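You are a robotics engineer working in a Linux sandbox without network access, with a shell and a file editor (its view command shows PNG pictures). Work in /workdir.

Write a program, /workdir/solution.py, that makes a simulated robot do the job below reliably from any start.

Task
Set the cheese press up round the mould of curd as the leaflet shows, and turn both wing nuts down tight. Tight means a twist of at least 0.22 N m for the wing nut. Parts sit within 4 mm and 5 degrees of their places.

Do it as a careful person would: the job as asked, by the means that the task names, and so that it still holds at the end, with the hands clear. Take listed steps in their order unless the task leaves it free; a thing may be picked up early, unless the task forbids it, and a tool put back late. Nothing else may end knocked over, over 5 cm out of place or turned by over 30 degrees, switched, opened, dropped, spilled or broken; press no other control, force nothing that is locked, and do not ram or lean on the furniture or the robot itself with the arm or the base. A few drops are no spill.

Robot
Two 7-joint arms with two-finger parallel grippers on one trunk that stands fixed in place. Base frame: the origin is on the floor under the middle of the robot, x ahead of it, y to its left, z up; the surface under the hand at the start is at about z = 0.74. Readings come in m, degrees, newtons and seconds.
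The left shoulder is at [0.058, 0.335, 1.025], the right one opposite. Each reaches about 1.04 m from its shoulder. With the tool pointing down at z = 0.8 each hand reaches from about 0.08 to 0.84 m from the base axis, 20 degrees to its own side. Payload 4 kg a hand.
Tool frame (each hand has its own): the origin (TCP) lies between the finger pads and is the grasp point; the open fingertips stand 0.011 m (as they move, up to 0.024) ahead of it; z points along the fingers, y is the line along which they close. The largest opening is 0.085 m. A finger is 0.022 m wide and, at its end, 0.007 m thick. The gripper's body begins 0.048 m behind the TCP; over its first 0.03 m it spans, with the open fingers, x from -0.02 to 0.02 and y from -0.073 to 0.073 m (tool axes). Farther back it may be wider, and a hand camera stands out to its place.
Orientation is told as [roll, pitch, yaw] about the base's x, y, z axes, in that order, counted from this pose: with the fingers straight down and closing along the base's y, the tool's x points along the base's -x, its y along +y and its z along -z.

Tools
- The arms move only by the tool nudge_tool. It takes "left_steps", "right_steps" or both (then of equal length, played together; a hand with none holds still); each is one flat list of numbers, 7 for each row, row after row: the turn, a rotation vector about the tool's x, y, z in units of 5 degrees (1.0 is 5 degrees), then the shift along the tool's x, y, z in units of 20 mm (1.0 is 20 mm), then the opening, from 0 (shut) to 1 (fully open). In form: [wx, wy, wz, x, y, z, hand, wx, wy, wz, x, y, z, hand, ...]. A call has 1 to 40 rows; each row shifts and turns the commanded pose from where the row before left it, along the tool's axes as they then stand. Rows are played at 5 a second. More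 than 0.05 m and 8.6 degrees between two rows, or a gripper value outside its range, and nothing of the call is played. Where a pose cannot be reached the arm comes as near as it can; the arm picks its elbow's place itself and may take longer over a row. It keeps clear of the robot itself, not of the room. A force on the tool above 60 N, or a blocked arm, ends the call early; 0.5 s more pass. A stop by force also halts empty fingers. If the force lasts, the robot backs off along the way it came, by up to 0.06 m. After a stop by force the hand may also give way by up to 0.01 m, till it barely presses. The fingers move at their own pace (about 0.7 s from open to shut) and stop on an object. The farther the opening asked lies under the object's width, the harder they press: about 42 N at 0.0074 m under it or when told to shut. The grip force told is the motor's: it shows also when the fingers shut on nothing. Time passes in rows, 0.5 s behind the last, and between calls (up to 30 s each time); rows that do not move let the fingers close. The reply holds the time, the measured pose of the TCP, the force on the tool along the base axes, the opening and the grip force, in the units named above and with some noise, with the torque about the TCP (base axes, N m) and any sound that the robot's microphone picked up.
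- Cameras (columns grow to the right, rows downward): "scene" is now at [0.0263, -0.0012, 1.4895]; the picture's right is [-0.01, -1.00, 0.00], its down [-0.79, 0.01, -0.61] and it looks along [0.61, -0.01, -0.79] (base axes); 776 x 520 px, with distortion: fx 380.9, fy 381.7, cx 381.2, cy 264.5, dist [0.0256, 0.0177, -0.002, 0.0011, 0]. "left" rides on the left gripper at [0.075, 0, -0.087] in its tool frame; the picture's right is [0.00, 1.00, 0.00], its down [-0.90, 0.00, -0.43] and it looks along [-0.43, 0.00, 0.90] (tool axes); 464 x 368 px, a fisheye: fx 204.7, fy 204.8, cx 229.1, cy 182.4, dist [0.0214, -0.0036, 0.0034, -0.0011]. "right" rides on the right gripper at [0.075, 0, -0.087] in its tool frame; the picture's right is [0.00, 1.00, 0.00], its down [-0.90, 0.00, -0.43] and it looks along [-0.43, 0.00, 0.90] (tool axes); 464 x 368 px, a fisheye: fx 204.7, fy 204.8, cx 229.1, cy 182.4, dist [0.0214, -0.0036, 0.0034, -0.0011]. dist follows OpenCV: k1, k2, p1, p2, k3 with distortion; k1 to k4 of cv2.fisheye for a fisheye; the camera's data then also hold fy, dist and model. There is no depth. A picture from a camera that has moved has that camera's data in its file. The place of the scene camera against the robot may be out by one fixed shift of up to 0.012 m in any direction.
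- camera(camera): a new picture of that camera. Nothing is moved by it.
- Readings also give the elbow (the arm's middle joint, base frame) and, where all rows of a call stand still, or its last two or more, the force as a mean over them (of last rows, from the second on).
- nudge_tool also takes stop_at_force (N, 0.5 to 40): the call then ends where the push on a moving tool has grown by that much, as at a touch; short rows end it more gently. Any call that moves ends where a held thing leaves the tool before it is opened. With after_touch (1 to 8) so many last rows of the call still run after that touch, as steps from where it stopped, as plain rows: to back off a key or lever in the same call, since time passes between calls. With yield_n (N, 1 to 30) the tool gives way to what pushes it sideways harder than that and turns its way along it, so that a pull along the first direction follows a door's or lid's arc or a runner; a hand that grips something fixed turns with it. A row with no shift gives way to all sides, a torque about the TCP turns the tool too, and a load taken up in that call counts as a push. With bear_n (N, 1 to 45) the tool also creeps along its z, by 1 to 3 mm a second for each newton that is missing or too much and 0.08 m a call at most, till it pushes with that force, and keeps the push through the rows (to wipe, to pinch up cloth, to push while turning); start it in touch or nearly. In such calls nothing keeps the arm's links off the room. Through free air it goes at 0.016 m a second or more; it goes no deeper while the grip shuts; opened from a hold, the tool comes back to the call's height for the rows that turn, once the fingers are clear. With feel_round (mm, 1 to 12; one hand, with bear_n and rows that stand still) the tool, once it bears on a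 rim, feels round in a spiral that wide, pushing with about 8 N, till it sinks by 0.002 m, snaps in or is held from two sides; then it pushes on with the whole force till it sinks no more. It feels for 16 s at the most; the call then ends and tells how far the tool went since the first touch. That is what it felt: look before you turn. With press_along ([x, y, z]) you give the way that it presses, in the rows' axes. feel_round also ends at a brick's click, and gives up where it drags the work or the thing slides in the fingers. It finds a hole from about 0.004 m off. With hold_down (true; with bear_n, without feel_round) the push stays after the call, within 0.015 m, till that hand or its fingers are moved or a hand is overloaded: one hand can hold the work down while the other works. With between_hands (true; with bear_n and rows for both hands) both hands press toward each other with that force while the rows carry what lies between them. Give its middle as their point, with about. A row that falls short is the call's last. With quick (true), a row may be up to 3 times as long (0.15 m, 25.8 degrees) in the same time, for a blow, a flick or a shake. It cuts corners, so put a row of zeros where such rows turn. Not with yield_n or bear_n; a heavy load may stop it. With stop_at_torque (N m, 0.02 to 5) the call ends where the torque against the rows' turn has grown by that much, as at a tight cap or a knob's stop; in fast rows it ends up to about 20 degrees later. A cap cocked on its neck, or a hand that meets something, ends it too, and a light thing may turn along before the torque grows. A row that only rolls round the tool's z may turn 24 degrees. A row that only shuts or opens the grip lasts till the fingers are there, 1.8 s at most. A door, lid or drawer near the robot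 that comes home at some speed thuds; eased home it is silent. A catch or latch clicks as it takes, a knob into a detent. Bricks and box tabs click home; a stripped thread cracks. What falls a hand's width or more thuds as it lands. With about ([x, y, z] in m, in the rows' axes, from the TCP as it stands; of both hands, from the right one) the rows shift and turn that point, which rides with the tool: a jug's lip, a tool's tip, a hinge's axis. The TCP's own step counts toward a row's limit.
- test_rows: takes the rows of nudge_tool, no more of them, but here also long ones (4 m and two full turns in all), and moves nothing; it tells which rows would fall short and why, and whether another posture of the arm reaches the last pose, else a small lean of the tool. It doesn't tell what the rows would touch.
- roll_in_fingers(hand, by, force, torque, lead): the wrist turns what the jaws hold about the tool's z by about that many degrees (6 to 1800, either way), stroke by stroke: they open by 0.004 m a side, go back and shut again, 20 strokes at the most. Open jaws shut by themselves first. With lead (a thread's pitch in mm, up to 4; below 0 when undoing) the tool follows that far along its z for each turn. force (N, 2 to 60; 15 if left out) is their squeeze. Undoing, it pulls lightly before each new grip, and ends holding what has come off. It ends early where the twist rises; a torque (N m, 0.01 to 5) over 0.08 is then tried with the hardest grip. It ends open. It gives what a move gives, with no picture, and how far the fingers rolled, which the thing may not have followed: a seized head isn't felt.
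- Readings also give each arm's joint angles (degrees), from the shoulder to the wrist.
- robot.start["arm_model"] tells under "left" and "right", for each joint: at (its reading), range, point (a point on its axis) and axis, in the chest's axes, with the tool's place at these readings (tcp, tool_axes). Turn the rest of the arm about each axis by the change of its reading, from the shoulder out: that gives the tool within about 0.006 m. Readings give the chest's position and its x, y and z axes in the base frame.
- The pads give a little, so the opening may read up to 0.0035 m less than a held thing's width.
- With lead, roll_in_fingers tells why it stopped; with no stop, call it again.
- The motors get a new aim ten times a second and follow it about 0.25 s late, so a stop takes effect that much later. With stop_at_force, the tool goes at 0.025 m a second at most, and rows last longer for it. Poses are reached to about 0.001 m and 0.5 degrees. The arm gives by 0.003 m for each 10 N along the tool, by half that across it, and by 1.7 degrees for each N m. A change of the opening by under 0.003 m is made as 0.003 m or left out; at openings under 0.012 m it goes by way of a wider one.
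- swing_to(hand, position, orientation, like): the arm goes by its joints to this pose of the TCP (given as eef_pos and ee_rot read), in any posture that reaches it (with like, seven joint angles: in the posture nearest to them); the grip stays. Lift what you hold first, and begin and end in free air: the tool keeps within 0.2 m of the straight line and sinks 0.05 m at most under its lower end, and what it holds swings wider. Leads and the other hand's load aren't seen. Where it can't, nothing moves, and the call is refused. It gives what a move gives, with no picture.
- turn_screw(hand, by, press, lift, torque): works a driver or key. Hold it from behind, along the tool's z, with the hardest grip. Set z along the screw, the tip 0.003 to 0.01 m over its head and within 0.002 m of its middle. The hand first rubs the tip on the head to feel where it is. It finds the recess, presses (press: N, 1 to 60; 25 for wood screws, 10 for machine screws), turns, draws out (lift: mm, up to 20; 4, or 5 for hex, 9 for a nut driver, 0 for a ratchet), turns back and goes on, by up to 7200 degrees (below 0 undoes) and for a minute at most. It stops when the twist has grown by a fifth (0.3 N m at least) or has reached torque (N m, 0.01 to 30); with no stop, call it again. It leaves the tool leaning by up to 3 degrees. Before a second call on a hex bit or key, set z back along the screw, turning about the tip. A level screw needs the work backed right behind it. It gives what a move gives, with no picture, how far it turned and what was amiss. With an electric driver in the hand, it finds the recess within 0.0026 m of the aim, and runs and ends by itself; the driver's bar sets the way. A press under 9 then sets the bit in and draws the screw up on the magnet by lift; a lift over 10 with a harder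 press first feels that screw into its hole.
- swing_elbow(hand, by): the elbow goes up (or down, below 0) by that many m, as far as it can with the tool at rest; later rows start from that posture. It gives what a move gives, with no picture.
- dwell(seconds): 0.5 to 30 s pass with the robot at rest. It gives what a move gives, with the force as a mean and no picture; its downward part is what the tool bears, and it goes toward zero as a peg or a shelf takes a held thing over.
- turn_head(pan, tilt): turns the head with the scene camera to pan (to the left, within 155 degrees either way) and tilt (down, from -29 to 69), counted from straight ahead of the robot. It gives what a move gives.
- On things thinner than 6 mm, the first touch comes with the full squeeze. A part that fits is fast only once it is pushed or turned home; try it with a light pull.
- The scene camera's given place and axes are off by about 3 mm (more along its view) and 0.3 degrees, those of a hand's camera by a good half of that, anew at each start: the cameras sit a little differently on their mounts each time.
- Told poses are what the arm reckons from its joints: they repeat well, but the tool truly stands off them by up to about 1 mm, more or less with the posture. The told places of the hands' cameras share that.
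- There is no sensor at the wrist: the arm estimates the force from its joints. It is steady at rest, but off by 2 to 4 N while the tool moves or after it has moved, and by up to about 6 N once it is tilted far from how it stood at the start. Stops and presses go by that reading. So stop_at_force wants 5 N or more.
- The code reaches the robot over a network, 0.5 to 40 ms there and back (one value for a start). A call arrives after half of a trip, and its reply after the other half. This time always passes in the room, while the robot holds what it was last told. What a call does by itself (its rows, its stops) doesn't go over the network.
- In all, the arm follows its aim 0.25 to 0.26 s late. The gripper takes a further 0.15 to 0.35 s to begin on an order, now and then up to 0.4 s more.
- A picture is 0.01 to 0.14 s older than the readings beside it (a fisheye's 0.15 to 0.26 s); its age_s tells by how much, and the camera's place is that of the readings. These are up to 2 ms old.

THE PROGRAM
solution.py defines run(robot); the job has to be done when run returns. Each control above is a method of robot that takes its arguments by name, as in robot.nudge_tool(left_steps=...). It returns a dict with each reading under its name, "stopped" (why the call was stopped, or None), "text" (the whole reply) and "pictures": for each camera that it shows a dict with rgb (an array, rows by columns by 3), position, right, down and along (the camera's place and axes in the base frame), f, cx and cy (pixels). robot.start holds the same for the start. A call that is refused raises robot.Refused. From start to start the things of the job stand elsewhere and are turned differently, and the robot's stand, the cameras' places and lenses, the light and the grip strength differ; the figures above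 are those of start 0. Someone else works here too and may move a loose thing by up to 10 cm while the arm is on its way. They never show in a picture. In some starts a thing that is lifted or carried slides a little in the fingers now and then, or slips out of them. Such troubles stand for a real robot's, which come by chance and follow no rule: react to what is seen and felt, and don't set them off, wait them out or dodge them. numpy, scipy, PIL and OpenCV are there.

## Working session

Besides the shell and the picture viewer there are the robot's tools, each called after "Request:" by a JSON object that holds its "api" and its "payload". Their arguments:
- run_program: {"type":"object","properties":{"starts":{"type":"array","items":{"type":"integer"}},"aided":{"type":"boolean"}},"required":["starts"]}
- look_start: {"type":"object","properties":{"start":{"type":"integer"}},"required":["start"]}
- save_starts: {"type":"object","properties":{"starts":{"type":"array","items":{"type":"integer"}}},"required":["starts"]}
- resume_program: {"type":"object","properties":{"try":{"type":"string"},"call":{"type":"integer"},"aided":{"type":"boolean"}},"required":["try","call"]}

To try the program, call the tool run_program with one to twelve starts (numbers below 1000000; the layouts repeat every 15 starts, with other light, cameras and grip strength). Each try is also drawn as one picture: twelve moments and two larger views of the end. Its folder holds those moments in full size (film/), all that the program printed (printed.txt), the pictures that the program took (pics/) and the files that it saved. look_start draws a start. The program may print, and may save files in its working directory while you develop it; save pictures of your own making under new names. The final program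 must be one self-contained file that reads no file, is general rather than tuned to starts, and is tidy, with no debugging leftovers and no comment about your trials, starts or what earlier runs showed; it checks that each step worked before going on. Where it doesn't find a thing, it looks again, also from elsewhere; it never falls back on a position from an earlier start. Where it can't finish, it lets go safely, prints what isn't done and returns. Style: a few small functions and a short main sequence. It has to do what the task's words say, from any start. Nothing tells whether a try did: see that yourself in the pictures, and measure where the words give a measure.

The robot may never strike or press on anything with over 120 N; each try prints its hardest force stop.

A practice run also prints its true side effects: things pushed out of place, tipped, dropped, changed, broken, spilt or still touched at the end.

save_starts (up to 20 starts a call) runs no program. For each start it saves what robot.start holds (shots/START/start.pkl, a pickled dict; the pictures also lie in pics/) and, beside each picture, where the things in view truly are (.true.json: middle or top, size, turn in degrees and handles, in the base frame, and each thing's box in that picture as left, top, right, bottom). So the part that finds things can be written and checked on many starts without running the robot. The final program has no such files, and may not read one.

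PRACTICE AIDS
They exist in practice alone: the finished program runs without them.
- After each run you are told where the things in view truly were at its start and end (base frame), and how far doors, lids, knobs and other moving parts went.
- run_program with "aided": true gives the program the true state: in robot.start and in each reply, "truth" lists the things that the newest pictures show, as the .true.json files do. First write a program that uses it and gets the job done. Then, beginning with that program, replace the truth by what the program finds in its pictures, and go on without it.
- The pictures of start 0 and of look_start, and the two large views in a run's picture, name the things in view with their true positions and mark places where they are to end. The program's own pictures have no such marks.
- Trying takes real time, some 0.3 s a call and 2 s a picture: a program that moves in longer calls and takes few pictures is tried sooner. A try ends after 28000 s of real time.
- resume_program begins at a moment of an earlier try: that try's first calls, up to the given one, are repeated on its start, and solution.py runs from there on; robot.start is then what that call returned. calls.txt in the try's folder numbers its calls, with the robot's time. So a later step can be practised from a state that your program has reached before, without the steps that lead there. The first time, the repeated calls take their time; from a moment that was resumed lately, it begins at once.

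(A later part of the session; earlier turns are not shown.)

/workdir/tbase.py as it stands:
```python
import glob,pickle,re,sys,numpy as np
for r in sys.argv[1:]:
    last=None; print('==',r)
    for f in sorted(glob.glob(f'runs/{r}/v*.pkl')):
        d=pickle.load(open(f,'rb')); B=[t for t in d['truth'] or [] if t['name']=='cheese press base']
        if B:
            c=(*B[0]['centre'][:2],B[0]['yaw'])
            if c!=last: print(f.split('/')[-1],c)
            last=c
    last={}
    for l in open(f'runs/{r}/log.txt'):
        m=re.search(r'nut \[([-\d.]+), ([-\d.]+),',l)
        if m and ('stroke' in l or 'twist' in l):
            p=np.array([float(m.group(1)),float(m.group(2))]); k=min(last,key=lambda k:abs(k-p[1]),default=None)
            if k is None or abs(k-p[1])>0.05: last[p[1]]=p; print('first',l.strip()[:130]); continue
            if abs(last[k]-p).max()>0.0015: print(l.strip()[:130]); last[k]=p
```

Request:
{"api": "run_program", "payload": {"starts": [63,65,80,55,56,57,58,59,60,66,69,67], "aided": true}}

```text
start 63: the program ran to its end; ended at 1996 s after 1086 calls; force stops 0; side effects: none; picture: runs/032_start63/film.png
truly, at the start (base frame, m): whey dish middle [0.684, 0.205, 0.75], turned -100.0 degrees; cheese mould middle [0.691, -0.277, 0.77], turned 119.0 degrees; yellow pressing disc middle [0.521, 0.328, 0.755], turned 79.0 degrees; red pusher block middle [0.811, -0.303, 0.758], turned -19.0 degrees; wooden pressing bar middle [0.416, 0.238, 0.749], turned -103.0 degrees; metal top bar middle [0.438, -0.277, 0.745], turned 79.0 degrees; spring middle [0.54, 0.245, 0.756], turned -116.0 degrees; brass collar middle [0.705, 0.354, 0.744], turned -4.0 degrees; spring middle [0.41, 0.002, 0.756], turned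 118.0 degrees; brass collar middle [0.547, -0.179, 0.744], turned 79.0 degrees; wing nut middle [0.623, 0.416, 0.748], turned 96.0 degrees; wing nut middle [0.838, -0.042, 0.748], turned 41.0 degrees; cheese press base middle [0.61, 0.0, 0.838], turned -90.0 degrees
truly, at the end (base frame, m): whey dish middle [0.609, 0.001, 0.78], turned 115.0 degrees; cheese mould middle [0.608, 0.002, 0.803], turned -151.0 degrees; yellow pressing disc middle [0.608, 0.001, 0.822], turned 2.0 degrees; red pusher block middle [0.608, 0.0, 0.835], turned -48.0 degrees; wooden pressing bar middle [0.609, 0.0, 0.862], turned 88.0 degrees; metal top bar middle [0.608, 0.001, 0.908], turned -92.0 degrees; spring middle [0.611, 0.088, 0.887], turned 71.0 degrees; brass collar middle [0.606, -0.087, 0.917], turned -176.0 degrees; spring middle [0.607, -0.087, 0.886], turned -126.0 degrees; brass collar middle [0.612, 0.089, 0.918], turned 78.0 degrees; wing nut middle [0.611, 0.088, 0.933], turned -123.0 degrees; wing nut middle [0.605, -0.087, 0.932], turned 105.0 degrees
t 1996.4 The press is set up and both wing nuts are tight.

start 65: the program ran to its end; ended at 2034 s after 1106 calls; force stops 0; side effects: none; picture: runs/032_start65/film.png
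truly, at the start (base frame, m): whey dish middle [0.773, 0.215, 0.75], turned -82.0 degrees; cheese mould middle [0.78, -0.393, 0.77], turned 16.0 degrees; yellow pressing disc middle [0.627, 0.149, 0.755], turned -81.0 degrees; red pusher block middle [0.638, -0.278, 0.758], turned 158.0 degrees; wooden pressing bar middle [0.514, 0.222, 0.749], turned 87.0 degrees; metal top bar middle [0.544, -0.342, 0.745], turned 108.0 degrees; spring middle [0.639, 0.311, 0.756], turned -144.0 degrees; brass collar middle [0.634, 0.254, 0.744], turned 64.0 degrees; spring middle [0.761, -0.3, 0.756], turned 29.0 degrees; brass collar middle [0.606, -0.492, 0.744], turned -48.0 degrees; wing nut middle [0.845, 0.02, 0.748], turned -70.0 degrees; wing nut middle [0.645, -0.379, 0.748], turned 79.0 degrees; cheese press base middle [0.71, -0.05, 0.838], turned -90.0 degrees
truly, at the end (base frame, m): whey dish middle [0.695, -0.055, 0.779], turned 176.0 degrees; cheese mould middle [0.695, -0.055, 0.803], turned 97.0 degrees; yellow pressing disc middle [0.695, -0.056, 0.822], turned -142.0 degrees; red pusher block middle [0.695, -0.056, 0.835], turned 93.0 degrees; wooden pressing bar middle [0.696, -0.056, 0.862], turned 81.0 degrees; metal top bar middle [0.696, -0.057, 0.908], turned -99.0 degrees; spring middle [0.71, 0.032, 0.887], turned 70.0 degrees; brass collar middle [0.682, -0.143, 0.916], turned 31.0 degrees; spring middle [0.682, -0.142, 0.886], turned 65.0 degrees; brass collar middle [0.71, 0.03, 0.918], turned 9.0 degrees; wing nut middle [0.709, 0.03, 0.933], turned 93.0 degrees; wing nut middle [0.682, -0.143, 0.932], turned -92.0 degrees
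t 2033.6 The press is set up and both wing nuts are tight.

start 80: the program ran to its end; ended at 1751 s after 920 calls; force stops 0; side effects: none; picture: runs/032_start80/film.png
truly, at the start (base frame, m): whey dish middle [0.773, 0.215, 0.75], turned -82.0 degrees; cheese mould middle [0.78, -0.393, 0.77], turned 16.0 degrees; yellow pressing disc middle [0.627, 0.149, 0.755], turned -81.0 degrees; red pusher block middle [0.638, -0.278, 0.758], turned 158.0 degrees; wooden pressing bar middle [0.514, 0.222, 0.749], turned 87.0 degrees; metal top bar middle [0.544, -0.341, 0.745], turned 108.0 degrees; spring middle [0.639, 0.311, 0.756], turned -144.0 degrees; brass collar middle [0.634, 0.254, 0.744], turned 64.0 degrees; spring middle [0.761, -0.3, 0.756], turned 29.0 degrees; brass collar middle [0.606, -0.492, 0.744], turned -48.0 degrees; wing nut middle [0.845, 0.02, 0.748], turned -70.0 degrees; wing nut middle [0.645, -0.379, 0.748], turned 79.0 degrees; cheese press base middle [0.71, -0.05, 0.838], turned -90.0 degrees
truly, at the end (base frame, m): whey dish middle [0.711, -0.05, 0.779], turned -174.0 degrees; cheese mould middle [0.71, -0.05, 0.803], turned 107.0 degrees; yellow pressing disc middle [0.71, -0.049, 0.822], turned -126.0 degrees; red pusher block middle [0.709, -0.049, 0.835], turned 100.0 degrees; wooden pressing bar middle [0.71, -0.05, 0.862], turned 89.0 degrees; metal top bar middle [0.71, -0.05, 0.908], turned -90.0 degrees; spring middle [0.71, 0.037, 0.887], turned 74.0 degrees; brass collar middle [0.71, 0.038, 0.918], turned -74.0 degrees; spring middle [0.709, -0.136, 0.886], turned 75.0 degrees; brass collar middle [0.71, -0.137, 0.917], turned 118.0 degrees; wing nut middle [0.71, 0.038, 0.933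], turned 152.0 degrees; wing nut middle [0.71, -0.138, 0.932], turned -13.0 degrees
t 1751.3 The press is set up and both wing nuts are tight.

start 55: the program ran to its end; ended at 1506 s after 783 calls; force stops 0; side effects: none; picture: runs/032_start55/film.png
truly, at the start (base frame, m): whey dish middle [0.73, 0.401, 0.75], turned -92.0 degrees; cheese mould middle [0.455, -0.418, 0.77], turned -152.0 degrees; yellow pressing disc middle [0.632, 0.145, 0.755], turned -86.0 degrees; red pusher block middle [0.656, -0.396, 0.758], turned -98.0 degrees; wooden pressing bar middle [0.596, 0.328, 0.749], turned -72.0 degrees; metal top bar middle [0.452, -0.146, 0.745], turned -107.0 degrees; spring middle [0.826, 0.09, 0.756], turned -166.0 degrees; brass collar middle [0.812, -0.049, 0.744], turned 104.0 degrees; spring middle [0.631, -0.311, 0.756], turned -119.0 degrees; brass collar middle [0.724, -0.288, 0.744], turned 120.0 degrees; wing nut middle [0.508, 0.291, 0.748], turned 123.0 degrees; wing nut middle [0.631, -0.227, 0.748], turned 10.0 degrees; cheese press base middle [0.61, -0.05, 0.838], turned -90.0 degrees
truly, at the end (base frame, m): whey dish middle [0.612, -0.05, 0.78], turned 180.0 degrees; cheese mould middle [0.612, -0.049, 0.803], turned 27.0 degrees; yellow pressing disc middle [0.612, -0.05, 0.822], turned 4.0 degrees; red pusher block middle [0.613, -0.05, 0.835], turned -23.0 degrees; wooden pressing bar middle [0.612, -0.05, 0.862], turned -90.0 degrees; metal top bar middle [0.612, -0.049, 0.908], turned -91.0 degrees; spring middle [0.612, 0.038, 0.887], turned 71.0 degrees; brass collar middle [0.611, -0.137, 0.917], turned -165.0 degrees; spring middle [0.611, -0.138, 0.886], turned -90.0 degrees; brass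 collar middle [0.612, 0.038, 0.918], turned 152.0 degrees; wing nut middle [0.612, 0.038, 0.933], turned 61.0 degrees; wing nut middle [0.61, -0.138, 0.932], turned 102.0 degrees
truly, parts that move: goods wagon rear wheel turns from 0 (shut) to 360 (open) degrees: -0 at the start, -0 to -0 on the way, -0 at the end; milk wagon rear wheel turns from 0 (shut) to 360 (open) degrees: -0 at the start, -0 to -0 on the way, -0 at the end
t 1506.1 The press is set up and both wing nuts are tight.

start 56: the program ran to its end; ended at 1565 s after 808 calls; force stops 0; side effects: none; picture: runs/032_start56/film.png
truly, at the start (base frame, m): whey dish middle [0.625, 0.237, 0.75], turned -95.0 degrees; cheese mould middle [0.663, -0.197, 0.77], turned -76.0 degrees; yellow pressing disc middle [0.471, 0.185, 0.755], turned -103.0 degrees; red pusher block middle [0.429, -0.068, 0.758], turned -133.0 degrees; wooden pressing bar middle [0.355, 0.145, 0.749], turned -86.0 degrees; metal top bar middle [0.432, -0.225, 0.745], turned 85.0 degrees; spring middle [0.35, 0.337, 0.756], turned 87.0 degrees; brass collar middle [0.65, 0.436, 0.744], turned -138.0 degrees; spring middle [0.685, -0.037, 0.756], turned 79.0 degrees; brass collar middle [0.513, -0.381, 0.744], turned -62.0 degrees; wing nut middle [0.468, 0.342, 0.748], turned -139.0 degrees; wing nut middle [0.553, -0.279, 0.748], turned 18.0 degrees; cheese press base middle [0.56, 0.0, 0.838], turned -90.0 degrees; leaflet middle [0.837, 0.4, 0.873], turned -90.0 degrees
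truly, at the end (base frame, m): whey dish middle [0.554, -0.002, 0.78], turned 96.0 degrees; cheese mould middle [0.553, -0.002, 0.803], turned 11.0 degrees; yellow pressing disc middle [0.553, -0.003, 0.822], turned -124.0 degrees; red pusher block middle [0.552, -0.003, 0.835], turned -153.0 degrees; wooden pressing bar middle [0.553, -0.002, 0.862], turned -96.0 degrees; metal top bar middle [0.554, -0.003, 0.908], turned -96.0 degrees; spring middle [0.563, 0.084, 0.887], turned -147.0 degrees; brass collar middle [0.545, -0.09, 0.917], turned 17.0 degrees; spring middle [0.545, -0.09, 0.886], turned -48.0 degrees; brass collar middle [0.563, 0.085, 0.918], turned 117.0 degrees; wing nut middle [0.562, 0.085, 0.933], turned 54.0 degrees; wing nut middle [0.545, -0.09, 0.932], turned 101.0 degrees
t 1565.4 The press is set up and both wing nuts are tight.

start 57: the program ran to its end; ended at 1751 s after 930 calls; force stops 0; side effects: none; picture: runs/032_start57/film.png
truly, at the start (base frame, m): whey dish middle [0.777, 0.31, 0.75], turned -61.0 degrees; cheese mould middle [0.811, -0.19, 0.77], turned -80.0 degrees; yellow pressing disc middle [0.606, 0.28, 0.755], turned -84.0 degrees; red pusher block middle [0.521, -0.222, 0.758], turned 33.0 degrees; wooden pressing bar middle [0.504, 0.222, 0.749], turned -87.0 degrees; metal top bar middle [0.515, -0.052, 0.745], turned -84.0 degrees; spring middle [0.576, 0.124, 0.756], turned 47.0 degrees; brass collar middle [0.794, 0.481, 0.744], turned -180.0 degrees; spring middle [0.598, -0.109, 0.756], turned 139.0 degrees; brass collar middle [0.624, -0.287, 0.744], turned -12.0 degrees; wing nut middle [0.612, 0.423, 0.748], turned 55.0 degrees; wing nut middle [0.513, -0.366, 0.748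], turned 77.0 degrees; cheese press base middle [0.71, 0.05, 0.838], turned -90.0 degrees
truly, at the end (base frame, m): whey dish middle [0.709, 0.049, 0.779], turned -153.0 degrees; cheese mould middle [0.709, 0.049, 0.803], turned -6.0 degrees; yellow pressing disc middle [0.71, 0.048, 0.822], turned -144.0 degrees; red pusher block middle [0.709, 0.047, 0.835], turned 94.0 degrees; wooden pressing bar middle [0.71, 0.049, 0.862], turned -91.0 degrees; metal top bar middle [0.709, 0.049, 0.908], turned -91.0 degrees; spring middle [0.709, -0.038, 0.887], turned -75.0 degrees; brass collar middle [0.71, 0.137, 0.917], turned 43.0 degrees; spring middle [0.71, 0.137, 0.886], turned 52.0 degrees; brass collar middle [0.707, -0.039, 0.918], turned 15.0 degrees; wing nut middle [0.71, 0.137, 0.932], turned 105.0 degrees; wing nut middle [0.708, -0.039, 0.933], turned -29.0 degrees
t 1750.5 The press is set up and both wing nuts are tight.

start 58: the program ran to its end; ended at 1890 s after 1013 calls; force stops 0; side effects: none; picture: runs/032_start58/film.png
truly, at the start (base frame, m): whey dish middle [0.516, 0.112, 0.75], turned -18.0 degrees; cheese mould middle [0.742, -0.503, 0.77], turned 121.0 degrees; yellow pressing disc middle [0.411, 0.287, 0.755], turned -74.0 degrees; red pusher block middle [0.838, -0.16, 0.758], turned -119.0 degrees; wooden pressing bar middle [0.369, 0.017, 0.749], turned -72.0 degrees; metal top bar middle [0.401, -0.286, 0.745], turned -99.0 degrees; spring middle [0.69, 0.271, 0.756], turned -66.0 degrees; brass collar middle [0.726, -0.052, 0.744], turned -59.0 degrees; spring middle [0.533, -0.531, 0.756], turned 119.0 degrees; brass collar middle [0.62, -0.437, 0.744], turned 96.0 degrees; wing nut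 middle [0.535, 0.256, 0.748], turned -95.0 degrees; wing nut middle [0.603, -0.508, 0.748], turned 172.0 degrees; cheese press base middle [0.56, -0.1, 0.838], turned -90.0 degrees; leaflet middle [0.892, 0.162, 0.873], turned -86.0 degrees
truly, at the end (base frame, m): whey dish middle [0.56, -0.099, 0.78], turned -20.0 degrees; cheese mould middle [0.561, -0.098, 0.803], turned -62.0 degrees; yellow pressing disc middle [0.561, -0.099, 0.822], turned -164.0 degrees; red pusher block middle [0.561, -0.099, 0.835], turned -119.0 degrees; wooden pressing bar middle [0.56, -0.099, 0.862], turned -90.0 degrees; metal top bar middle [0.56, -0.1, 0.908], turned -90.0 degrees; spring middle [0.562, -0.011, 0.887], turned 130.0 degrees; brass collar middle [0.561, -0.012, 0.918], turned 177.0 degrees; spring middle [0.56, -0.186, 0.886], turned -61.0 degrees; brass collar middle [0.56, -0.187, 0.917], turned -93.0 degrees; wing nut middle [0.56, -0.012, 0.933], turned 61.0 degrees; wing nut middle [0.56, -0.188, 0.932], turned 179.0 degrees
t 1890.4 The press is set up and both wing nuts are tight.

start 59: the program ran to its end; ended at 1939 s after 1053 calls; force stops 0; side effects: none; picture: runs/032_start59/film.png
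truly, at the start (base frame, m): whey dish middle [0.724, 0.225, 0.75], turned -104.0 degrees; cheese mould middle [0.761, -0.391, 0.77], turned 120.0 degrees; yellow pressing disc middle [0.547, 0.333, 0.755], turned 21.0 degrees; red pusher block middle [0.836, -0.069, 0.758], turned -164.0 degrees; wooden pressing bar middle [0.468, 0.096, 0.749], turned -86.0 degrees; metal top bar middle [0.561, -0.283, 0.745], turned 146.0 degrees; spring middle [0.524, 0.173, 0.756], turned 91.0 degrees; brass collar middle [0.651, 0.469, 0.744], turned 28.0 degrees; spring middle [0.646, -0.392, 0.756], turned 58.0 degrees; brass collar middle [0.534, -0.059, 0.744], turned 113.0 degrees; wing nut middle [0.687, 0.404, 0.748], turned -82.0 degrees; wing nut middle [0.467, -0.107, 0.748], turned -13.0 degrees; cheese press base middle [0.66, 0.0, 0.838], turned -90.0 degrees
truly, at the end (base frame, m): whey dish middle [0.659, 0.001, 0.78], turned 163.0 degrees; cheese mould middle [0.66, 0.0, 0.803], turned -146.0 degrees; yellow pressing disc middle [0.66, 0.001, 0.822], turned -54.0 degrees; red pusher block middle [0.66, 0.002, 0.835], turned -165.0 degrees; wooden pressing bar middle [0.66, 0.0, 0.862], turned -91.0 degrees; metal top bar middle [0.66, 0.0, 0.908], turned -91.0 degrees; spring middle [0.662, 0.087, 0.887], turned 74.0 degrees; brass collar middle [0.659, -0.088, 0.917], turned 143.0 degrees; spring middle [0.659, -0.087, 0.886], turned -137.0 degrees; brass collar middle [0.661, 0.088, 0.918], turned -6.0 degrees; wing nut middle [0.659, -0.088, 0.932], turned -44.0 degrees; wing nut middle [0.66, 0.088, 0.933], turned -105.0 degrees
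t 1939.3 The press is set up and both wing nuts are tight.

start 60: the program ran to its end; ended at 1621 s after 884 calls; force stops 0; side effects: none; picture: runs/032_start60/film.png
truly, at the start (base frame, m): whey dish middle [0.64, 0.204, 0.75], turned 88.0 degrees; cheese mould middle [0.749, -0.221, 0.77], turned -160.0 degrees; yellow pressing disc middle [0.461, 0.346, 0.755], turned -84.0 degrees; red pusher block middle [0.783, -0.086, 0.758], turned 134.0 degrees; wooden pressing bar middle [0.432, 0.169, 0.749], turned -89.0 degrees; metal top bar middle [0.478, -0.106, 0.745], turned -92.0 degrees; spring middle [0.747, 0.24, 0.756], turned 60.0 degrees; brass collar middle [0.636, 0.324, 0.744], turned -44.0 degrees; spring middle [0.768, -0.434, 0.756], turned 33.0 degrees; brass collar middle [0.544, -0.189, 0.744], turned -26.0 degrees; wing nut middle [0.733, 0.324, 0.748], turned -125.0 degrees; wing nut middle [0.586, -0.414, 0.748], turned 43.0 degrees; cheese press base middle [0.61, 0.0, 0.838], turned -90.0 degrees
truly, at the end (base frame, m): whey dish middle [0.611, 0.001, 0.779], turned -75.0 degrees; cheese mould middle [0.61, -0.001, 0.803], turned -70.0 degrees; yellow pressing disc middle [0.61, 0.0, 0.822], turned -174.0 degrees; red pusher block middle [0.61, -0.001, 0.835], turned 135.0 degrees; wooden pressing bar middle [0.61, 0.001, 0.862], turned -90.0 degrees; metal top bar middle [0.611, 0.0, 0.908], turned -90.0 degrees; spring middle [0.611, -0.088, 0.886], turned -74.0 degrees; brass collar middle [0.61, -0.088, 0.917], turned 145.0 degrees; spring middle [0.611, 0.089, 0.887], turned -163.0 degrees; brass collar middle [0.611, 0.088, 0.918], turned -24.0 degrees; wing nut middle [0.61, -0.088, 0.932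], turned -76.0 degrees; wing nut middle [0.61, 0.088, 0.933], turned -52.0 degrees
t 1621.3 The press is set up and both wing nuts are tight.

start 66: the program ran to its end; ended at 1866 s after 997 calls; force stops 0; side effects: none; picture: runs/032_start66/film.png
truly, at the start (base frame, m): whey dish middle [0.645, 0.166, 0.75], turned -179.0 degrees; cheese mould middle [0.492, -0.27, 0.77], turned -47.0 degrees; yellow pressing disc middle [0.399, 0.238, 0.755], turned -40.0 degrees; red pusher block middle [0.781, -0.289, 0.758], turned 132.0 degrees; wooden pressing bar middle [0.348, 0.031, 0.749], turned 116.0 degrees; metal top bar middle [0.348, -0.281, 0.745], turned -68.0 degrees; spring middle [0.549, 0.259, 0.756], turned -52.0 degrees; brass collar middle [0.484, 0.128, 0.744], turned -63.0 degrees; spring middle [0.602, -0.304, 0.756], turned 1.0 degrees; brass collar middle [0.694, -0.145, 0.744], turned -152.0 degrees; wing nut middle [0.504, 0.384, 0.748], turned -146.0 degrees; wing nut middle [0.477, -0.412, 0.748], turned 110.0 degrees; cheese press base middle [0.51, -0.05, 0.838], turned -90.0 degrees; leaflet middle [0.847, 0.279, 0.873], turned -87.0 degrees; lid middle [0.87, -0.58, 0.866], turned -90.0 degrees
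truly, at the end (base frame, m): whey dish middle [0.511, -0.05, 0.779], turned 31.0 degrees; cheese mould middle [0.51, -0.05, 0.803], turned 104.0 degrees; yellow pressing disc middle [0.509, -0.051, 0.822], turned -112.0 degrees; red pusher block middle [0.509, -0.05, 0.835], turned 87.0 degrees; wooden pressing bar middle [0.511, -0.049, 0.862], turned 90.0 degrees; metal top bar middle [0.51, -0.05, 0.908], turned -90.0 degrees; spring middle [0.509, -0.139, 0.886], turned 130.0 degrees; brass collar middle [0.511, 0.038, 0.918], turned 55.0 degrees; spring middle [0.511, 0.039, 0.887], turned 159.0 degrees; brass collar middle [0.511, -0.138, 0.916], turned 87.0 degrees; wing nut middle [0.51, -0.138, 0.932], turned 69.0 degrees; wing nut middle [0.51, 0.038, 0.933], turned 88.0 degrees
truly, parts that move: milk wagon rear wheel turns from 0 (shut) to 360 (open) degrees: -0 at the start, -0 to -0 on the way, -0 at the end; goods wagon rear wheel turns from 0 (shut) to 360 (open) degrees: -0 at the start, -0 to -0 on the way, -0 at the end
t 1865.6 The press is set up and both wing nuts are tight.

start 69: the program ran to its end; ended at 1922 s after 1007 calls; force stops 0; side effects: none; picture: runs/032_start69/film.png
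truly, at the start (base frame, m): whey dish middle [0.789, 0.318, 0.75], turned -157.0 degrees; cheese mould middle [0.869, -0.1, 0.77], turned -138.0 degrees; yellow pressing disc middle [0.575, 0.411, 0.755], turned 14.0 degrees; red pusher block middle [0.494, 0.018, 0.758], turned 60.0 degrees; wooden pressing bar middle [0.484, 0.211, 0.749], turned 107.0 degrees; metal top bar middle [0.571, -0.148, 0.745], turned -86.0 degrees; spring middle [0.715, 0.472, 0.756], turned -118.0 degrees; brass collar middle [0.654, 0.283, 0.744], turned -66.0 degrees; spring middle [0.606, -0.301, 0.756], turned 127.0 degrees; brass collar middle [0.722, -0.093, 0.744], turned 78.0 degrees; wing nut middle [0.467, 0.518, 0.748], turned -59.0 degrees; wing nut middle [0.726, -0.25, 0.748], turned -99.0 degrees; cheese press base middle [0.66, 0.1, 0.838], turned -90.0 degrees
truly, at the end (base frame, m): whey dish middle [0.66, 0.1, 0.78], turned 114.0 degrees; cheese mould middle [0.66, 0.101, 0.803], turned -151.0 degrees; yellow pressing disc middle [0.659, 0.101, 0.822], turned -61.0 degrees; red pusher block middle [0.66, 0.101, 0.835], turned -45.0 degrees; wooden pressing bar middle [0.66, 0.1, 0.862], turned 89.0 degrees; metal top bar middle [0.66, 0.1, 0.908], turned -91.0 degrees; spring middle [0.66, 0.187, 0.887], turned 76.0 degrees; brass collar middle [0.661, 0.188, 0.918], turned -99.0 degrees; spring middle [0.658, 0.013, 0.886], turned -84.0 degrees; brass collar middle [0.659, 0.012, 0.917], turned -23.0 degrees; wing nut middle [0.66, 0.188, 0.933], turned -105.0 degrees; wing nut middle [0.659, 0.012, 0.932], turned -59.0 degrees
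t 1921.9 The press is set up and both wing nuts are tight.

start 67: the program ran to its end; ended at 1567 s after 851 calls; force stops 0; side effects: none; picture: runs/032_start67/film.png
truly, at the start (base frame, m): whey dish middle [0.647, 0.118, 0.75], turned 155.0 degrees; cheese mould middle [0.784, -0.281, 0.77], turned 103.0 degrees; yellow pressing disc middle [0.413, 0.187, 0.755], turned -5.0 degrees; red pusher block middle [0.428, -0.285, 0.758], turned 73.0 degrees; wooden pressing bar middle [0.399, 0.007, 0.749], turned -100.0 degrees; metal top bar middle [0.632, -0.509, 0.745], turned -169.0 degrees; spring middle [0.679, -0.077, 0.756], turned 94.0 degrees; brass collar middle [0.54, 0.32, 0.744], turned 66.0 degrees; spring middle [0.773, -0.175, 0.756], turned -14.0 degrees; brass collar middle [0.609, -0.274, 0.744], turned 78.0 degrees; wing nut middle [0.729, 0.242, 0.748], turned -39.0 degrees; wing nut middle [0.568, -0.36, 0.748], turned -107.0 degrees; cheese press base middle [0.56, -0.1, 0.838], turned -90.0 degrees; leaflet middle [0.881, 0.109, 0.873], turned -94.0 degrees
truly, at the end (base frame, m): whey dish middle [0.56, -0.099, 0.78], turned 7.0 degrees; cheese mould middle [0.559, -0.099, 0.803], turned -166.0 degrees; yellow pressing disc middle [0.56, -0.1, 0.822], turned -80.0 degrees; red pusher block middle [0.56, -0.1, 0.835], turned -93.0 degrees; wooden pressing bar middle [0.561, -0.099, 0.862], turned -90.0 degrees; metal top bar middle [0.561, -0.1, 0.908], turned -90.0 degrees; spring middle [0.56, -0.013, 0.887], turned -25.0 degrees; brass collar middle [0.561, -0.011, 0.918], turned -127.0 degrees; spring middle [0.56, -0.186, 0.886], turned 29.0 degrees; brass collar middle [0.56, -0.188, 0.917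], turned 87.0 degrees; wing nut middle [0.56, -0.012, 0.933], turned 60.0 degrees; wing nut middle [0.56, -0.188, 0.932], turned 176.0 degrees
t 1567.2 The press is set up and both wing nuts are tight.
```

```bash
cd /workdir && python3 tbase.py 032_start65 032_start56 032_start63; for s in 63 65 80 55 56 57 58 59 60 66 69 67; do echo == $s; grep -E "Trying|SOUND" runs/032_start$s/log.txt | cut -c1-130; done
```

```text
== 032_start65
v001_dish_survey.pkl (0.71, -0.05, -90.0)
v071_nut_turn_nut.pkl (0.695, -0.056, -99.0)
first 1142    stroke True False 219 F [-1.4 -1.6 -1.5] nut [0.71, 0.038, 0.941] 82.0 hand -134
first 1294    stroke True False 219 F [ 1.4 -0.6 -0.8] nut [0.71, -0.138, 0.94] 124.0 hand -93
1922    twist 0.99 w 0.0223 nut [0.709, 0.03, 0.933] 93.0 hand -117
2008    twist 0.06 w 0.0212 nut [0.682, -0.143, 0.932] -92.0 hand 50
== 032_start56
v001_dish_survey.pkl (0.56, 0.0, -90.0)
v058_nut_turn_nut.pkl (0.553, -0.003, -95.0)
first 887    stroke True False 219 F [ 0.7  0.6 -0.1] nut [0.56, 0.088, 0.94] -97.0 hand -135
first 1020    stroke True False 219 F [ 1.2 -1.  -1.6] nut [0.56, -0.088, 0.941] 64.0 hand -149
1501    twist 0.11 w 0.0231 nut [0.561, 0.085, 0.933] 55.0 hand 18
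1554    twist 0.51 w 0.0235 nut [0.545, -0.09, 0.932] 101.0 hand -120
== 032_start63
v001_dish_survey.pkl (0.61, 0.0, -90.0)
v031_spring_inspect.pkl (0.608, 0.001, -89.0)
v039_bar_inspect.pkl (0.609, 0.0, -90.0)
v070_nut_turn_nut.pkl (0.608, 0.0, -92.0)
first 1176    stroke True False 219 F [0.9 1.4 0.4] nut [0.608, 0.088, 0.94] 79.0 hand -134
first 1321    stroke True False 219 F [ 1.5  0.2 -0.8] nut [0.61, -0.088, 0.94] -47.0 hand -85
1942    twist 0.04 w 0.0228 nut [0.611, 0.088, 0.933] -123.0 hand 18
1984    twist 0.79 w 0.024 nut [0.605, -0.087, 0.932] 105.0 hand 62
== 63
83 Trying again: the left arm was stopped in row 3 (left hand): the held thing left the tool; the commanded pose is now the measur
766 Trying again: the fingers missed the wing nut.
1081 Trying again: the fingers missed the wing nut.
== 65
146 Trying again: the fingers missed the cheese mould.
278 Trying again: the left arm was stopped in row 6 (left hand): the held thing left the tool; the commanded pose is now the measu
551 Trying again: the right arm was stopped in row 4 (right hand): the held thing left the tool; the commanded pose is now the mea
635 SOUND heard: thud
636 Trying again: the left arm was stopped on its way.
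1006 Trying again: the fingers missed the wing nut.
1940 Trying again: the base is not where it was.
== 80
569 Trying again: the right arm was stopped in row 3 (right hand): the held thing left the tool; the commanded pose is now the mea
== 55
== 56
== 57
297 Trying again: the left arm was stopped in row 3 (left hand): the held thing left the tool; the commanded pose is now the measu
476 Trying again: the left arm was stopped in row 3 (left hand): the held thing left the tool; the commanded pose is now the measu
544 Trying again: the left arm was stopped in row 3 (left hand): the held thing left the tool; the commanded pose is now the measu
818 SOUND heard: thud
818 Trying again: the left arm was stopped in row 6 (left hand): the held thing left the tool; the commanded pose is now the measu
== 58
141 Trying again: the fingers missed the cheese mould.
547 SOUND heard: thud
547 Trying again: the right arm was stopped on its way.
927 Trying again: the right arm was stopped on its way.
== 59
145 Trying again: the right arm was stopped in row 3 (right hand): the held thing left the tool; the commanded pose is now the mea
536 SOUND heard: thud
537 Trying again: the left arm was stopped on its way.
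859 Trying again: the left arm was stopped in row 3 (left hand): the held thing left the tool; the commanded pose is now the measu
998 Trying again: the left arm was stopped on its way.
== 60
== 66
249 Trying again: the left arm was stopped in row 3 (left hand): the held thing left the tool; the commanded pose is now the measu
708 Trying again: the fingers missed the wing nut.
795 Trying again: the fingers missed the wing nut.
== 69
470 SOUND heard: thud
470 Trying again: the left arm was stopped in row 5 (left hand): the held thing left the tool; the commanded pose is now the measu
698 SOUND heard: thud
699 Trying again: the right arm was stopped on its way.
794 Trying again: the fingers missed the wing nut.
984 SOUND heard: thud
985 Trying again: the left arm was stopped on its way.
== 67
```

```bash
cd /workdir && sed -n '/turned True/,$p' runs/032_start56/log.txt | grep -v "stroke True" | cut -c1-140 | tail -70
```

```text
1010    v55 sight_base press base m 0.74 vis 0.71 moved [-0.1 -1.7  0. ] tilt 0.0 err [ 0.8 -1.3  0. ] truetilt 0 yaw 0.1
1017    lower turn_nut short 0.3 F [ 0.9 -0.7 -1.4] w 0.0548 xy [560.7 -89.4]
1136 turned True 1641
1136 turn left lean 0
1144    v56 sight_base press base m 0.74 vis 0.73 moved [-0.3  1.   0. ] tilt 0.0 err [ 0.5 -0.2  0. ] truetilt 0 yaw 0.2
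1151    lower turn_nut short 0.4 F [ 1.7  0.  -0.5] w 0.0552 xy [560.9 -88. ]
1158       roll 39 M 0.10 -> 0.11 False nut [0.56, -0.088, 0.935] -114.0 hand -149
1158    stroke False False 219 F [ 1.7 -0.5 -1.7] nut [0.56, -0.088, 0.935] -114.0 hand -149
1176       roll 60 M 0.17 -> -0.03 False nut [0.56, -0.088, 0.935] -132.0 hand 9
1186       roll 60 M -0.03 -> 0.02 False nut [0.56, -0.088, 0.935] 168.0 hand -51
1194       roll 60 M 0.02 -> -0.02 False nut [0.56, -0.088, 0.935] 108.0 hand -111
1201       roll 39 M -0.02 -> 0.12 False nut [0.56, -0.088, 0.935] 69.0 hand -150
1201    stroke False False 219 F [ 0.   1.7 -0.9] nut [0.56, -0.088, 0.935] 69.0 hand -150
1217       roll 60 M 0.12 -> 0.03 False nut [0.56, -0.088, 0.934] 47.0 hand 10
1226       roll 60 M 0.03 -> 0.10 False nut [0.56, -0.088, 0.934] -13.0 hand -50
1235       roll 60 M 0.10 -> 0.11 False nut [0.56, -0.088, 0.934] -73.0 hand -111
1240       roll 39 M 0.11 -> 0.07 False nut [0.56, -0.088, 0.934] -112.0 hand -150
1240    stroke False False 219 F [ 2.1 -0.9 -0.5] nut [0.56, -0.088, 0.934] -112.0 hand -150
1260       roll 60 M -0.01 -> 0.09 False nut [0.56, -0.088, 0.934] -132.0 hand 10
1268       roll 60 M 0.09 -> 0.18 False nut [0.56, -0.088, 0.934] 168.0 hand -50
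1277       roll 60 M 0.18 -> -0.02 False nut [0.56, -0.088, 0.933] 108.0 hand -110
1285       roll 39 M -0.02 -> -0.06 False nut [0.56, -0.088, 0.933] 69.0 hand -149
1285    stroke False False 219 F [ 1.  -0.8 -1.4] nut [0.56, -0.088, 0.933] 69.0 hand -149
1303       roll 60 M 0.03 -> 0.10 False nut [0.56, -0.088, 0.933] 48.0 hand 10
1311       roll 60 M 0.10 -> 0.08 False nut [0.56, -0.088, 0.933] -12.0 hand -50
1320       roll 60 M 0.08 -> 0.06 False nut [0.56, -0.088, 0.933] -72.0 hand -110
1327       roll 39 M 0.06 -> 0.04 False nut [0.56, -0.088, 0.933] -111.0 hand -150
1327    stroke False False 219 F [-1.3 -0.4 -1.6] nut [0.56, -0.088, 0.933] -111.0 hand -150
1344       roll 60 M 0.06 -> 0.08 False nut [0.56, -0.088, 0.933] -131.0 hand 9
1353       roll 60 M 0.08 -> 0.12 False nut [0.56, -0.088, 0.932] 169.0 hand -50
1362       roll 60 M 0.12 -> 0.26 False nut [0.56, -0.088, 0.932] 106.0 hand -110
1363       roll 39 M 0.26 -> 0.44 True nut [0.56, -0.088, 0.932] 106.0 hand -112
1367    twist 0.60 w 0.0221 nut [0.56, -0.088, 0.932] 106.0 hand -114
1367    stroke False True 183 F [ 1.1 -1.5 -1. ] nut [0.56, -0.088, 0.932] 106.0 hand -114
1370 turned False 864
1370 turn left lean 0
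1377    v57 sight_base press base m 0.76 vis 0.50 moved [0.4 0.6 0. ] tilt 0.0 err [0.9 0.3 0. ] truetilt 0 yaw 0.1
1382    lower turn_nut short 0.9 F [ 1.3 -0.5 -0.9] w 0.0556 xy [560.6  88.6]
1390       roll 39 M 0.01 -> 0.10 False nut [0.56, 0.088, 0.935] 80.0 hand -136
1390    stroke False False 219 F [ 1.1 -0.2 -1.2] nut [0.56, 0.088, 0.935] 80.0 hand -136
1409       roll 60 M -0.01 -> 0.07 False nut [0.56, 0.088, 0.934] 63.0 hand 23
1418       roll 60 M 0.07 -> 0.09 False nut [0.56, 0.088, 0.934] 3.0 hand -37
1427       roll 60 M 0.09 -> 0.20 False nut [0.56, 0.088, 0.934] -62.0 hand -97
1433       roll 39 M 0.20 -> 0.07 False nut [0.56, 0.088, 0.934] -101.0 hand -136
1433    stroke False False 219 F [ 0.6 -1.3  0.2] nut [0.56, 0.088, 0.934] -101.0 hand -136
1452       roll 60 M 0.07 -> 0.10 False nut [0.56, 0.088, 0.934] -117.0 hand 24
1461       roll 60 M 0.10 -> 0.17 False nut [0.56, 0.088, 0.934] -177.0 hand -36
1470       roll 60 M 0.17 -> 0.15 False nut [0.56, 0.088, 0.933] 123.0 hand -96
1476       roll 39 M 0.15 -> 0.17 False nut [0.56, 0.088, 0.933] 84.0 hand -136
1476    stroke False False 219 F [ 1.7 -1.8 -3.5] nut [0.56, 0.088, 0.933] 84.0 hand -136
1494       roll 60 M 0.05 -> 0.17 False nut [0.56, 0.088, 0.933] 63.0 hand 23
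1496       roll 60 M 0.17 -> 0.49 True nut [0.56, 0.088, 0.933] 60.0 hand 19
1497 STOP stopped in row 1 (left hand): the held thing left the tool;  [0.5617, 0.0867, 0.9532]
1501    twist 0.11 w 0.0231 nut [0.561, 0.085, 0.933] 55.0 hand 18
1508    twist 0.07 w 0.0225 nut [0.561, 0.085, 0.933] 55.0 hand 17
1512       roll 60 M -0.10 -> 0.15 True nut [0.561, 0.085, 0.933] 55.0 hand 16
1516    twist 0.14 w 0.0225 nut [0.561, 0.085, 0.933] 55.0 hand 15
1524    twist 0.73 w 0.0225 nut [0.561, 0.085, 0.933] 55.0 hand 14
1524    stroke False True 70 F [ 1.9 -2.  -1.1] nut [0.561, 0.085, 0.933] 55.0 hand 14
1527 turned False 391
1527 turn left lean 0
1534    v58 sight_base press base m 0.61 vis 0.77 moved [-7.  -4.3  0. ] tilt 0.0 err [ 0.9 -0.9  0. ] truetilt 0 yaw 0.3
1540    lower turn_nut short -0.5 F [ 2.  -0.8 -0.4] w 0.0556 xy [546.3 -91.2]
1548       roll 60 M -0.03 -> 0.63 True nut [0.545, -0.091, 0.932] 101.0 hand -119
1550 STOP stopped in row 1 (left hand): the held thing left the tool;  [0.5448, -0.0912, 0.9522]
1554    twist 0.51 w 0.0235 nut [0.545, -0.09, 0.932] 101.0 hand -120
1554    stroke False True 185 F [ 1.9  0.  -0.3] nut [0.545, -0.09, 0.932] 101.0 hand -120
1557 turned False 2
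1557 The press is set up and both wing nuts are tight.
1565 cpu 67
```

```bash
cd /workdir && for s in 65 63 80 55 57 58 59 60 66 69 67; do echo == $s; grep -B4 "stroke False True" runs/032_start$s/log.txt | grep -E "roll|twist|STOP|^--" | sed 's/stopped in row//; s/the held thing left the tool.*/LEFT/' | cut -c1-100; done | head -150; grep -B14 -A3 "twist 0.99" runs/032_start65/log.txt | cut -c1-120
```

```text
== 65
1742 STOP  1 (right hand): LEFT
1744 STOP  1 (right hand): LEFT
1748    twist 0.10 w 0.022 nut [0.71, -0.138, 0.932] -83.0 hand 58
1755    twist 0.98 w 0.0223 nut [0.709, -0.138, 0.932] -83.0 hand 57
--
1901       roll 39 M 0.11 -> 0.27 True nut [0.711, 0.038, 0.933] 101.0 hand -114
1905    twist 0.37 w 0.0209 nut [0.711, 0.038, 0.933] 101.0 hand -115
1912    twist 0.20 w 0.0215 nut [0.711, 0.038, 0.933] 101.0 hand -117
1922    twist 0.99 w 0.0223 nut [0.709, 0.03, 0.933] 93.0 hand -117
--
2004 STOP  2 (right hand): LEFT
2008    twist 0.06 w 0.0212 nut [0.682, -0.143, 0.932] -92.0 hand 50
2016    twist 0.24 w 0.0223 nut [0.682, -0.143, 0.932] -92.0 hand 48
2023    twist 0.53 w 0.0223 nut [0.682, -0.143, 0.932] -92.0 hand 47
== 63
1753       roll 60 M -0.30 -> -0.16 False nut [0.61, -0.088, 0.932] 109.0 hand 74
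1754       roll 60 M -0.16 -> 0.01 True nut [0.61, -0.088, 0.932] 107.0 hand 69
1759    twist 0.42 w 0.0216 nut [0.61, -0.088, 0.932] 107.0 hand 68
--
1937 STOP  1 (left hand): LEFT
1938 STOP  1 (left hand): LEFT
1942    twist 0.04 w 0.0228 nut [0.611, 0.088, 0.933] -123.0 hand 18
1949    twist 1.24 w 0.0224 nut [0.611, 0.088, 0.933] -123.0 hand 16
--
1980       roll 60 M -0.12 -> 0.27 True nut [0.605, -0.088, 0.932] 105.0 hand 63
1984    twist 0.79 w 0.024 nut [0.605, -0.087, 0.932] 105.0 hand 62
== 80
1508       roll 60 M 0.21 -> 0.58 True nut [0.71, -0.138, 0.932] -12.0 hand -50
1508 STOP  1 (right hand): LEFT
1512    twist 0.04 w 0.0218 nut [0.71, -0.138, 0.932] -12.0 hand -52
1520    twist 0.64 w 0.0221 nut [0.71, -0.138, 0.932] -12.0 hand -53
--
1682    twist 0.00 w 0.0221 nut [0.71, 0.038, 0.933] 179.0 hand -32
1692       roll 60 M 0.08 -> 0.54 True nut [0.71, 0.038, 0.933] 152.0 hand -68
1693 STOP  1 (left hand): LEFT
1698    twist 0.67 w 0.023 nut [0.71, 0.038, 0.933] 152.0 hand -69
--
1729 STOP  1 (right hand): LEFT
1730 STOP  1 (right hand): LEFT
1734    twist 0.14 w 0.0224 nut [0.71, -0.138, 0.932] -13.0 hand -53
1742    twist 0.55 w 0.0221 nut [0.71, -0.138, 0.932] -13.0 hand -54
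== 55
1294       roll 60 M 0.21 -> 0.53 True nut [0.611, -0.138, 0.932] 102.0 hand 62
1295 STOP  1 (right hand): LEFT
1299    twist 0.29 w 0.0231 nut [0.61, -0.138, 0.932] 102.0 hand 61
1307    twist 0.62 w 0.0219 nut [0.61, -0.138, 0.932] 102.0 hand 60
--
1453       roll 60 M 0.02 -> 0.06 False nut [0.611, 0.038, 0.933] 62.0 hand 22
1454       roll 60 M 0.06 -> 0.49 True nut [0.612, 0.038, 0.933] 61.0 hand 20
1458    twist 0.77 w 0.0237 nut [0.612, 0.038, 0.933] 61.0 hand 18
--
1489       roll 60 M 0.16 -> 0.51 True nut [0.61, -0.138, 0.932] 102.0 hand 61
1493    twist 0.79 w 0.0237 nut [0.61, -0.138, 0.932] 102.0 hand 59
== 57
1442    twist 0.05 w 0.022 nut [0.71, 0.138, 0.932] 105.0 hand -113
1446       roll 19 M 0.02 -> 1.08 True nut [0.71, 0.138, 0.932] 105.0 hand -115
1447 STOP  1 (left hand): LEFT
1451    twist 0.78 w 0.0229 nut [0.71, 0.138, 0.932] 105.0 hand -116
--
1674       roll 60 M 0.32 -> 0.47 False nut [0.709, -0.038, 0.933] 2.0 hand -33
1680       roll 51 M 0.47 -> 0.12 True nut [0.709, -0.038, 0.933] -28.0 hand -66
1684    twist 0.27 w 0.0267 nut [0.709, -0.038, 0.933] -28.0 hand -67
1691    twist 0.59 w 0.0223 nut [0.709, -0.038, 0.933] -28.0 hand -69
--
1727       roll 50 M 0.28 -> 0.66 True nut [0.71, 0.138, 0.932] 105.0 hand -115
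1728 STOP  1 (left hand): LEFT
1732    twist 0.36 w 0.0232 nut [0.71, 0.137, 0.932] 105.0 hand -116
1740    twist 0.70 w 0.022 nut [0.71, 0.137, 0.932] 105.0 hand -118
== 58
1567       roll 60 M 0.03 -> 0.02 False nut [0.56, -0.188, 0.933] -82.0 hand 66
1579       roll 60 M 0.02 -> 0.19 False nut [0.56, -0.188, 0.932] -134.0 hand 6
1587       roll 60 M 0.19 -> 0.58 True nut [0.56, -0.188, 0.932] 179.0 hand -42
1591    twist 0.84 w 0.0236 nut [0.56, -0.188, 0.932] 179.0 hand -44
--
1827       roll 56 M 0.17 -> 0.29 False nut [0.56, -0.012, 0.933] 76.0 hand -144
1845       roll 60 M 0.17 -> 0.52 True nut [0.56, -0.012, 0.933] 61.0 hand 20
1850    twist 0.89 w 0.0236 nut [0.56, -0.012, 0.933] 61.0 hand 18
--
1879       roll 60 M 0.09 -> 0.56 True nut [0.56, -0.188, 0.932] 179.0 hand -42
1883    twist 1.02 w 0.0231 nut [0.56, -0.188, 0.932] 179.0 hand -44
== 59
1709 STOP  1 (right hand): LEFT
1710 STOP  1 (right hand): LEFT
1713    twist 0.02 w 0.022 nut [0.659, -0.088, 0.932] -44.0 hand -84
1720    twist 0.48 w 0.022 nut [0.659, -0.088, 0.932] -44.0 hand -86
--
1873       roll 39 M 0.11 -> 0.01 False nut [0.66, 0.088, 0.933] -92.0 hand -132
1891       roll 60 M 0.08 -> 0.50 True nut [0.66, 0.088, 0.933] -105.0 hand 34
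1895    twist 0.95 w 0.0236 nut [0.66, 0.088, 0.933] -105.0 hand 32
--
1924       roll 40 M 0.00 -> 0.47 True nut [0.659, -0.088, 0.932] -44.0 hand -85
1928    twist 0.95 w 0.0236 nut [0.659, -0.088, 0.932] -44.0 hand -87
== 60
1386    twist 0.07 w 0.022 nut [0.61, -0.088, 0.932] -54.0 hand 87
1395       roll 60 M 0.05 -> 0.23 True nut [0.61, -0.088, 0.932] -76.0 hand 65
1399    twist 0.23 w 0.0232 nut [0.61, -0.088, 0.932] -75.0 hand 64
1407    twist 0.58 w 0.022 nut [0.61, -0.088, 0.932] -76.0 hand 62
--
1553       roll 60 M 0.17 -> 0.16 False nut [0.61, 0.088, 0.934] 65.0 hand 25
1562       roll 60 M 0.16 -> 0.23 False nut [0.61, 0.088, 0.933] 0.0 hand -35
1570       roll 60 M 0.23 -> 0.39 True nut [0.61, 0.088, 0.933] -53.0 hand -89
1574    twist 0.40 w 0.0203 nut [0.61, 0.088, 0.933] -52.0 hand -90
--
1605       roll 60 M 0.32 -> 0.86 True nut [0.61, -0.088, 0.932] -76.0 hand 63
1609    twist 1.00 w 0.0239 nut [0.61, -0.088, 0.932] -76.0 hand 61
== 66
1475       roll 60 M -0.02 -> -0.02 False nut [0.51, -0.138, 0.932] 103.0 hand -117
1482       roll 39 M -0.02 -> -0.17 True nut [0.51, -0.138, 0.932] 69.0 hand -148
1487    twist -0.01 w 0.0257 nut [0.51, -0.138, 0.932] 69.0 hand -149
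1495    twist 0.70 w 0.0223 nut [0.51, -0.138, 0.932] 69.0 hand -151
--
1809    twist 0.00 w 0.0248 nut [0.51, 0.038, 0.933] 88.0 hand -129
1816    twist 0.06 w 0.0217 nut [0.51, 0.038, 0.933] 88.0 hand -130
1820       roll 18 M -0.05 -> 0.45 True nut [0.51, 0.038, 0.933] 88.0 hand -133
1824    twist 0.83 w 0.0239 nut [0.51, 0.038, 0.933] 88.0 hand -135
--
1849       roll 44 M 0.00 -> 0.44 True nut [0.51, -0.138, 0.932] 68.0 hand -153
1854    twist 0.82 w 0.0245 nut [0.51, -0.138, 0.932] 69.0 hand -155
== 69
1703       roll 60 M 0.16 -> 0.15 False nut [0.659, 0.011, 0.932] 0.0 hand -39
1712       roll 60 M 0.15 -> 0.02 False nut [0.659, 0.011, 0.932] -59.0 hand -99
1713       roll 39 M 0.02 -> 0.34 True nut [0.659, 0.011, 0.932] -59.0 hand -100
1717    twist 0.68 w 0.024 nut [0.659, 0.011, 0.932] -58.0 hand -102
--
1874       roll 60 M 0.07 -> 0.49 True nut [0.66, 0.188, 0.933] -105.0 hand 34
1876 STOP  1 (left hand): LEFT
1879    twist -0.04 w 0.0236 nut [0.66, 0.188, 0.933] -105.0 hand 33
1887    twist 0.70 w 0.0223 nut [0.66, 0.188, 0.933] -105.0 hand 32
--
1907       roll 60 M -0.02 -> 0.40 True nut [0.659, 0.012, 0.932] -59.0 hand -99
1911    twist 0.80 w 0.0236 nut [0.659, 0.012, 0.932] -59.0 hand -101
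== 67
1302       roll 60 M 0.07 -> 0.08 False nut [0.56, -0.188, 0.932] -135.0 hand 6
1311       roll 60 M 0.08 -> 0.47 True nut [0.56, -0.188, 0.932] 176.0 hand -45
1312 STOP  1 (right hand): LEFT
1317    twist 0.45 w 0.0232 nut [0.56, -0.188, 0.932] 176.0 hand -46
--
1507       roll 60 M -0.02 -> 0.09 True nut [0.56, -0.012, 0.933] 61.0 hand 21
1511    twist 0.20 w 0.0227 nut [0.56, -0.012, 0.933] 60.0 hand 20
1518    twist 0.66 w 0.0219 nut [0.56, -0.012, 0.933] 60.0 hand 19
--
1547       roll 60 M 0.01 -> 0.74 True nut [0.56, -0.188, 0.932] 176.0 hand -45
1548 STOP  1 (right hand): LEFT
1552    twist 0.15 w 0.0232 nut [0.56, -0.188, 0.932] 176.0 hand -45
1559    twist 0.66 w 0.0216 nut [0.56, -0.188, 0.932] 176.0 hand -47
1813       roll 60 M 0.16 -> 0.14 False nut [0.71, 0.038, 0.935] 123.0 hand -96
1819       roll 39 M 0.14 -> 0.09 False nut [0.71, 0.038, 0.934] 83.0 hand -134
1819    stroke False False 219 F [-3.6 -1.  -1.1] nut [0.71, 0.038, 0.934] 83.0 hand -134
1837       roll 60 M 0.07 -> 0.05 False nut [0.71, 0.038, 0.934] 61.0 hand 25
1846       roll 60 M 0.05 -> 0.17 False nut [0.71, 0.038, 0.934] 3.0 hand -35
1855       roll 60 M 0.17 -> 0.09 False nut [0.71, 0.038, 0.934] -57.0 hand -96
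1861       roll 39 M 0.09 -> 0.13 False nut [0.711, 0.038, 0.934] -97.0 hand -134
1861    stroke False False 219 F [-3.9 -1.7 -0.5] nut [0.711, 0.038, 0.934] -97.0 hand -134
1880       roll 60 M 0.01 -> 0.12 False nut [0.711, 0.038, 0.934] -118.0 hand 25
1889       roll 60 M 0.12 -> 0.18 False nut [0.711, 0.038, 0.933] 179.0 hand -36
1897       roll 60 M 0.18 -> 0.11 False nut [0.711, 0.038, 0.933] 119.0 hand -96
1901       roll 39 M 0.11 -> 0.27 True nut [0.711, 0.038, 0.933] 101.0 hand -114
1905    twist 0.37 w 0.0209 nut [0.711, 0.038, 0.933] 101.0 hand -115
1912    twist 0.20 w 0.0215 nut [0.711, 0.038, 0.933] 101.0 hand -117
1922    twist 0.99 w 0.0223 nut [0.709, 0.03, 0.933] 93.0 hand -117
1922    stroke False True 202 F [-2.7 -1.8 -0.1] nut [0.709, 0.03, 0.933] 93.0 hand -117
1926 turned False 523
1926 turn right lean 3
```

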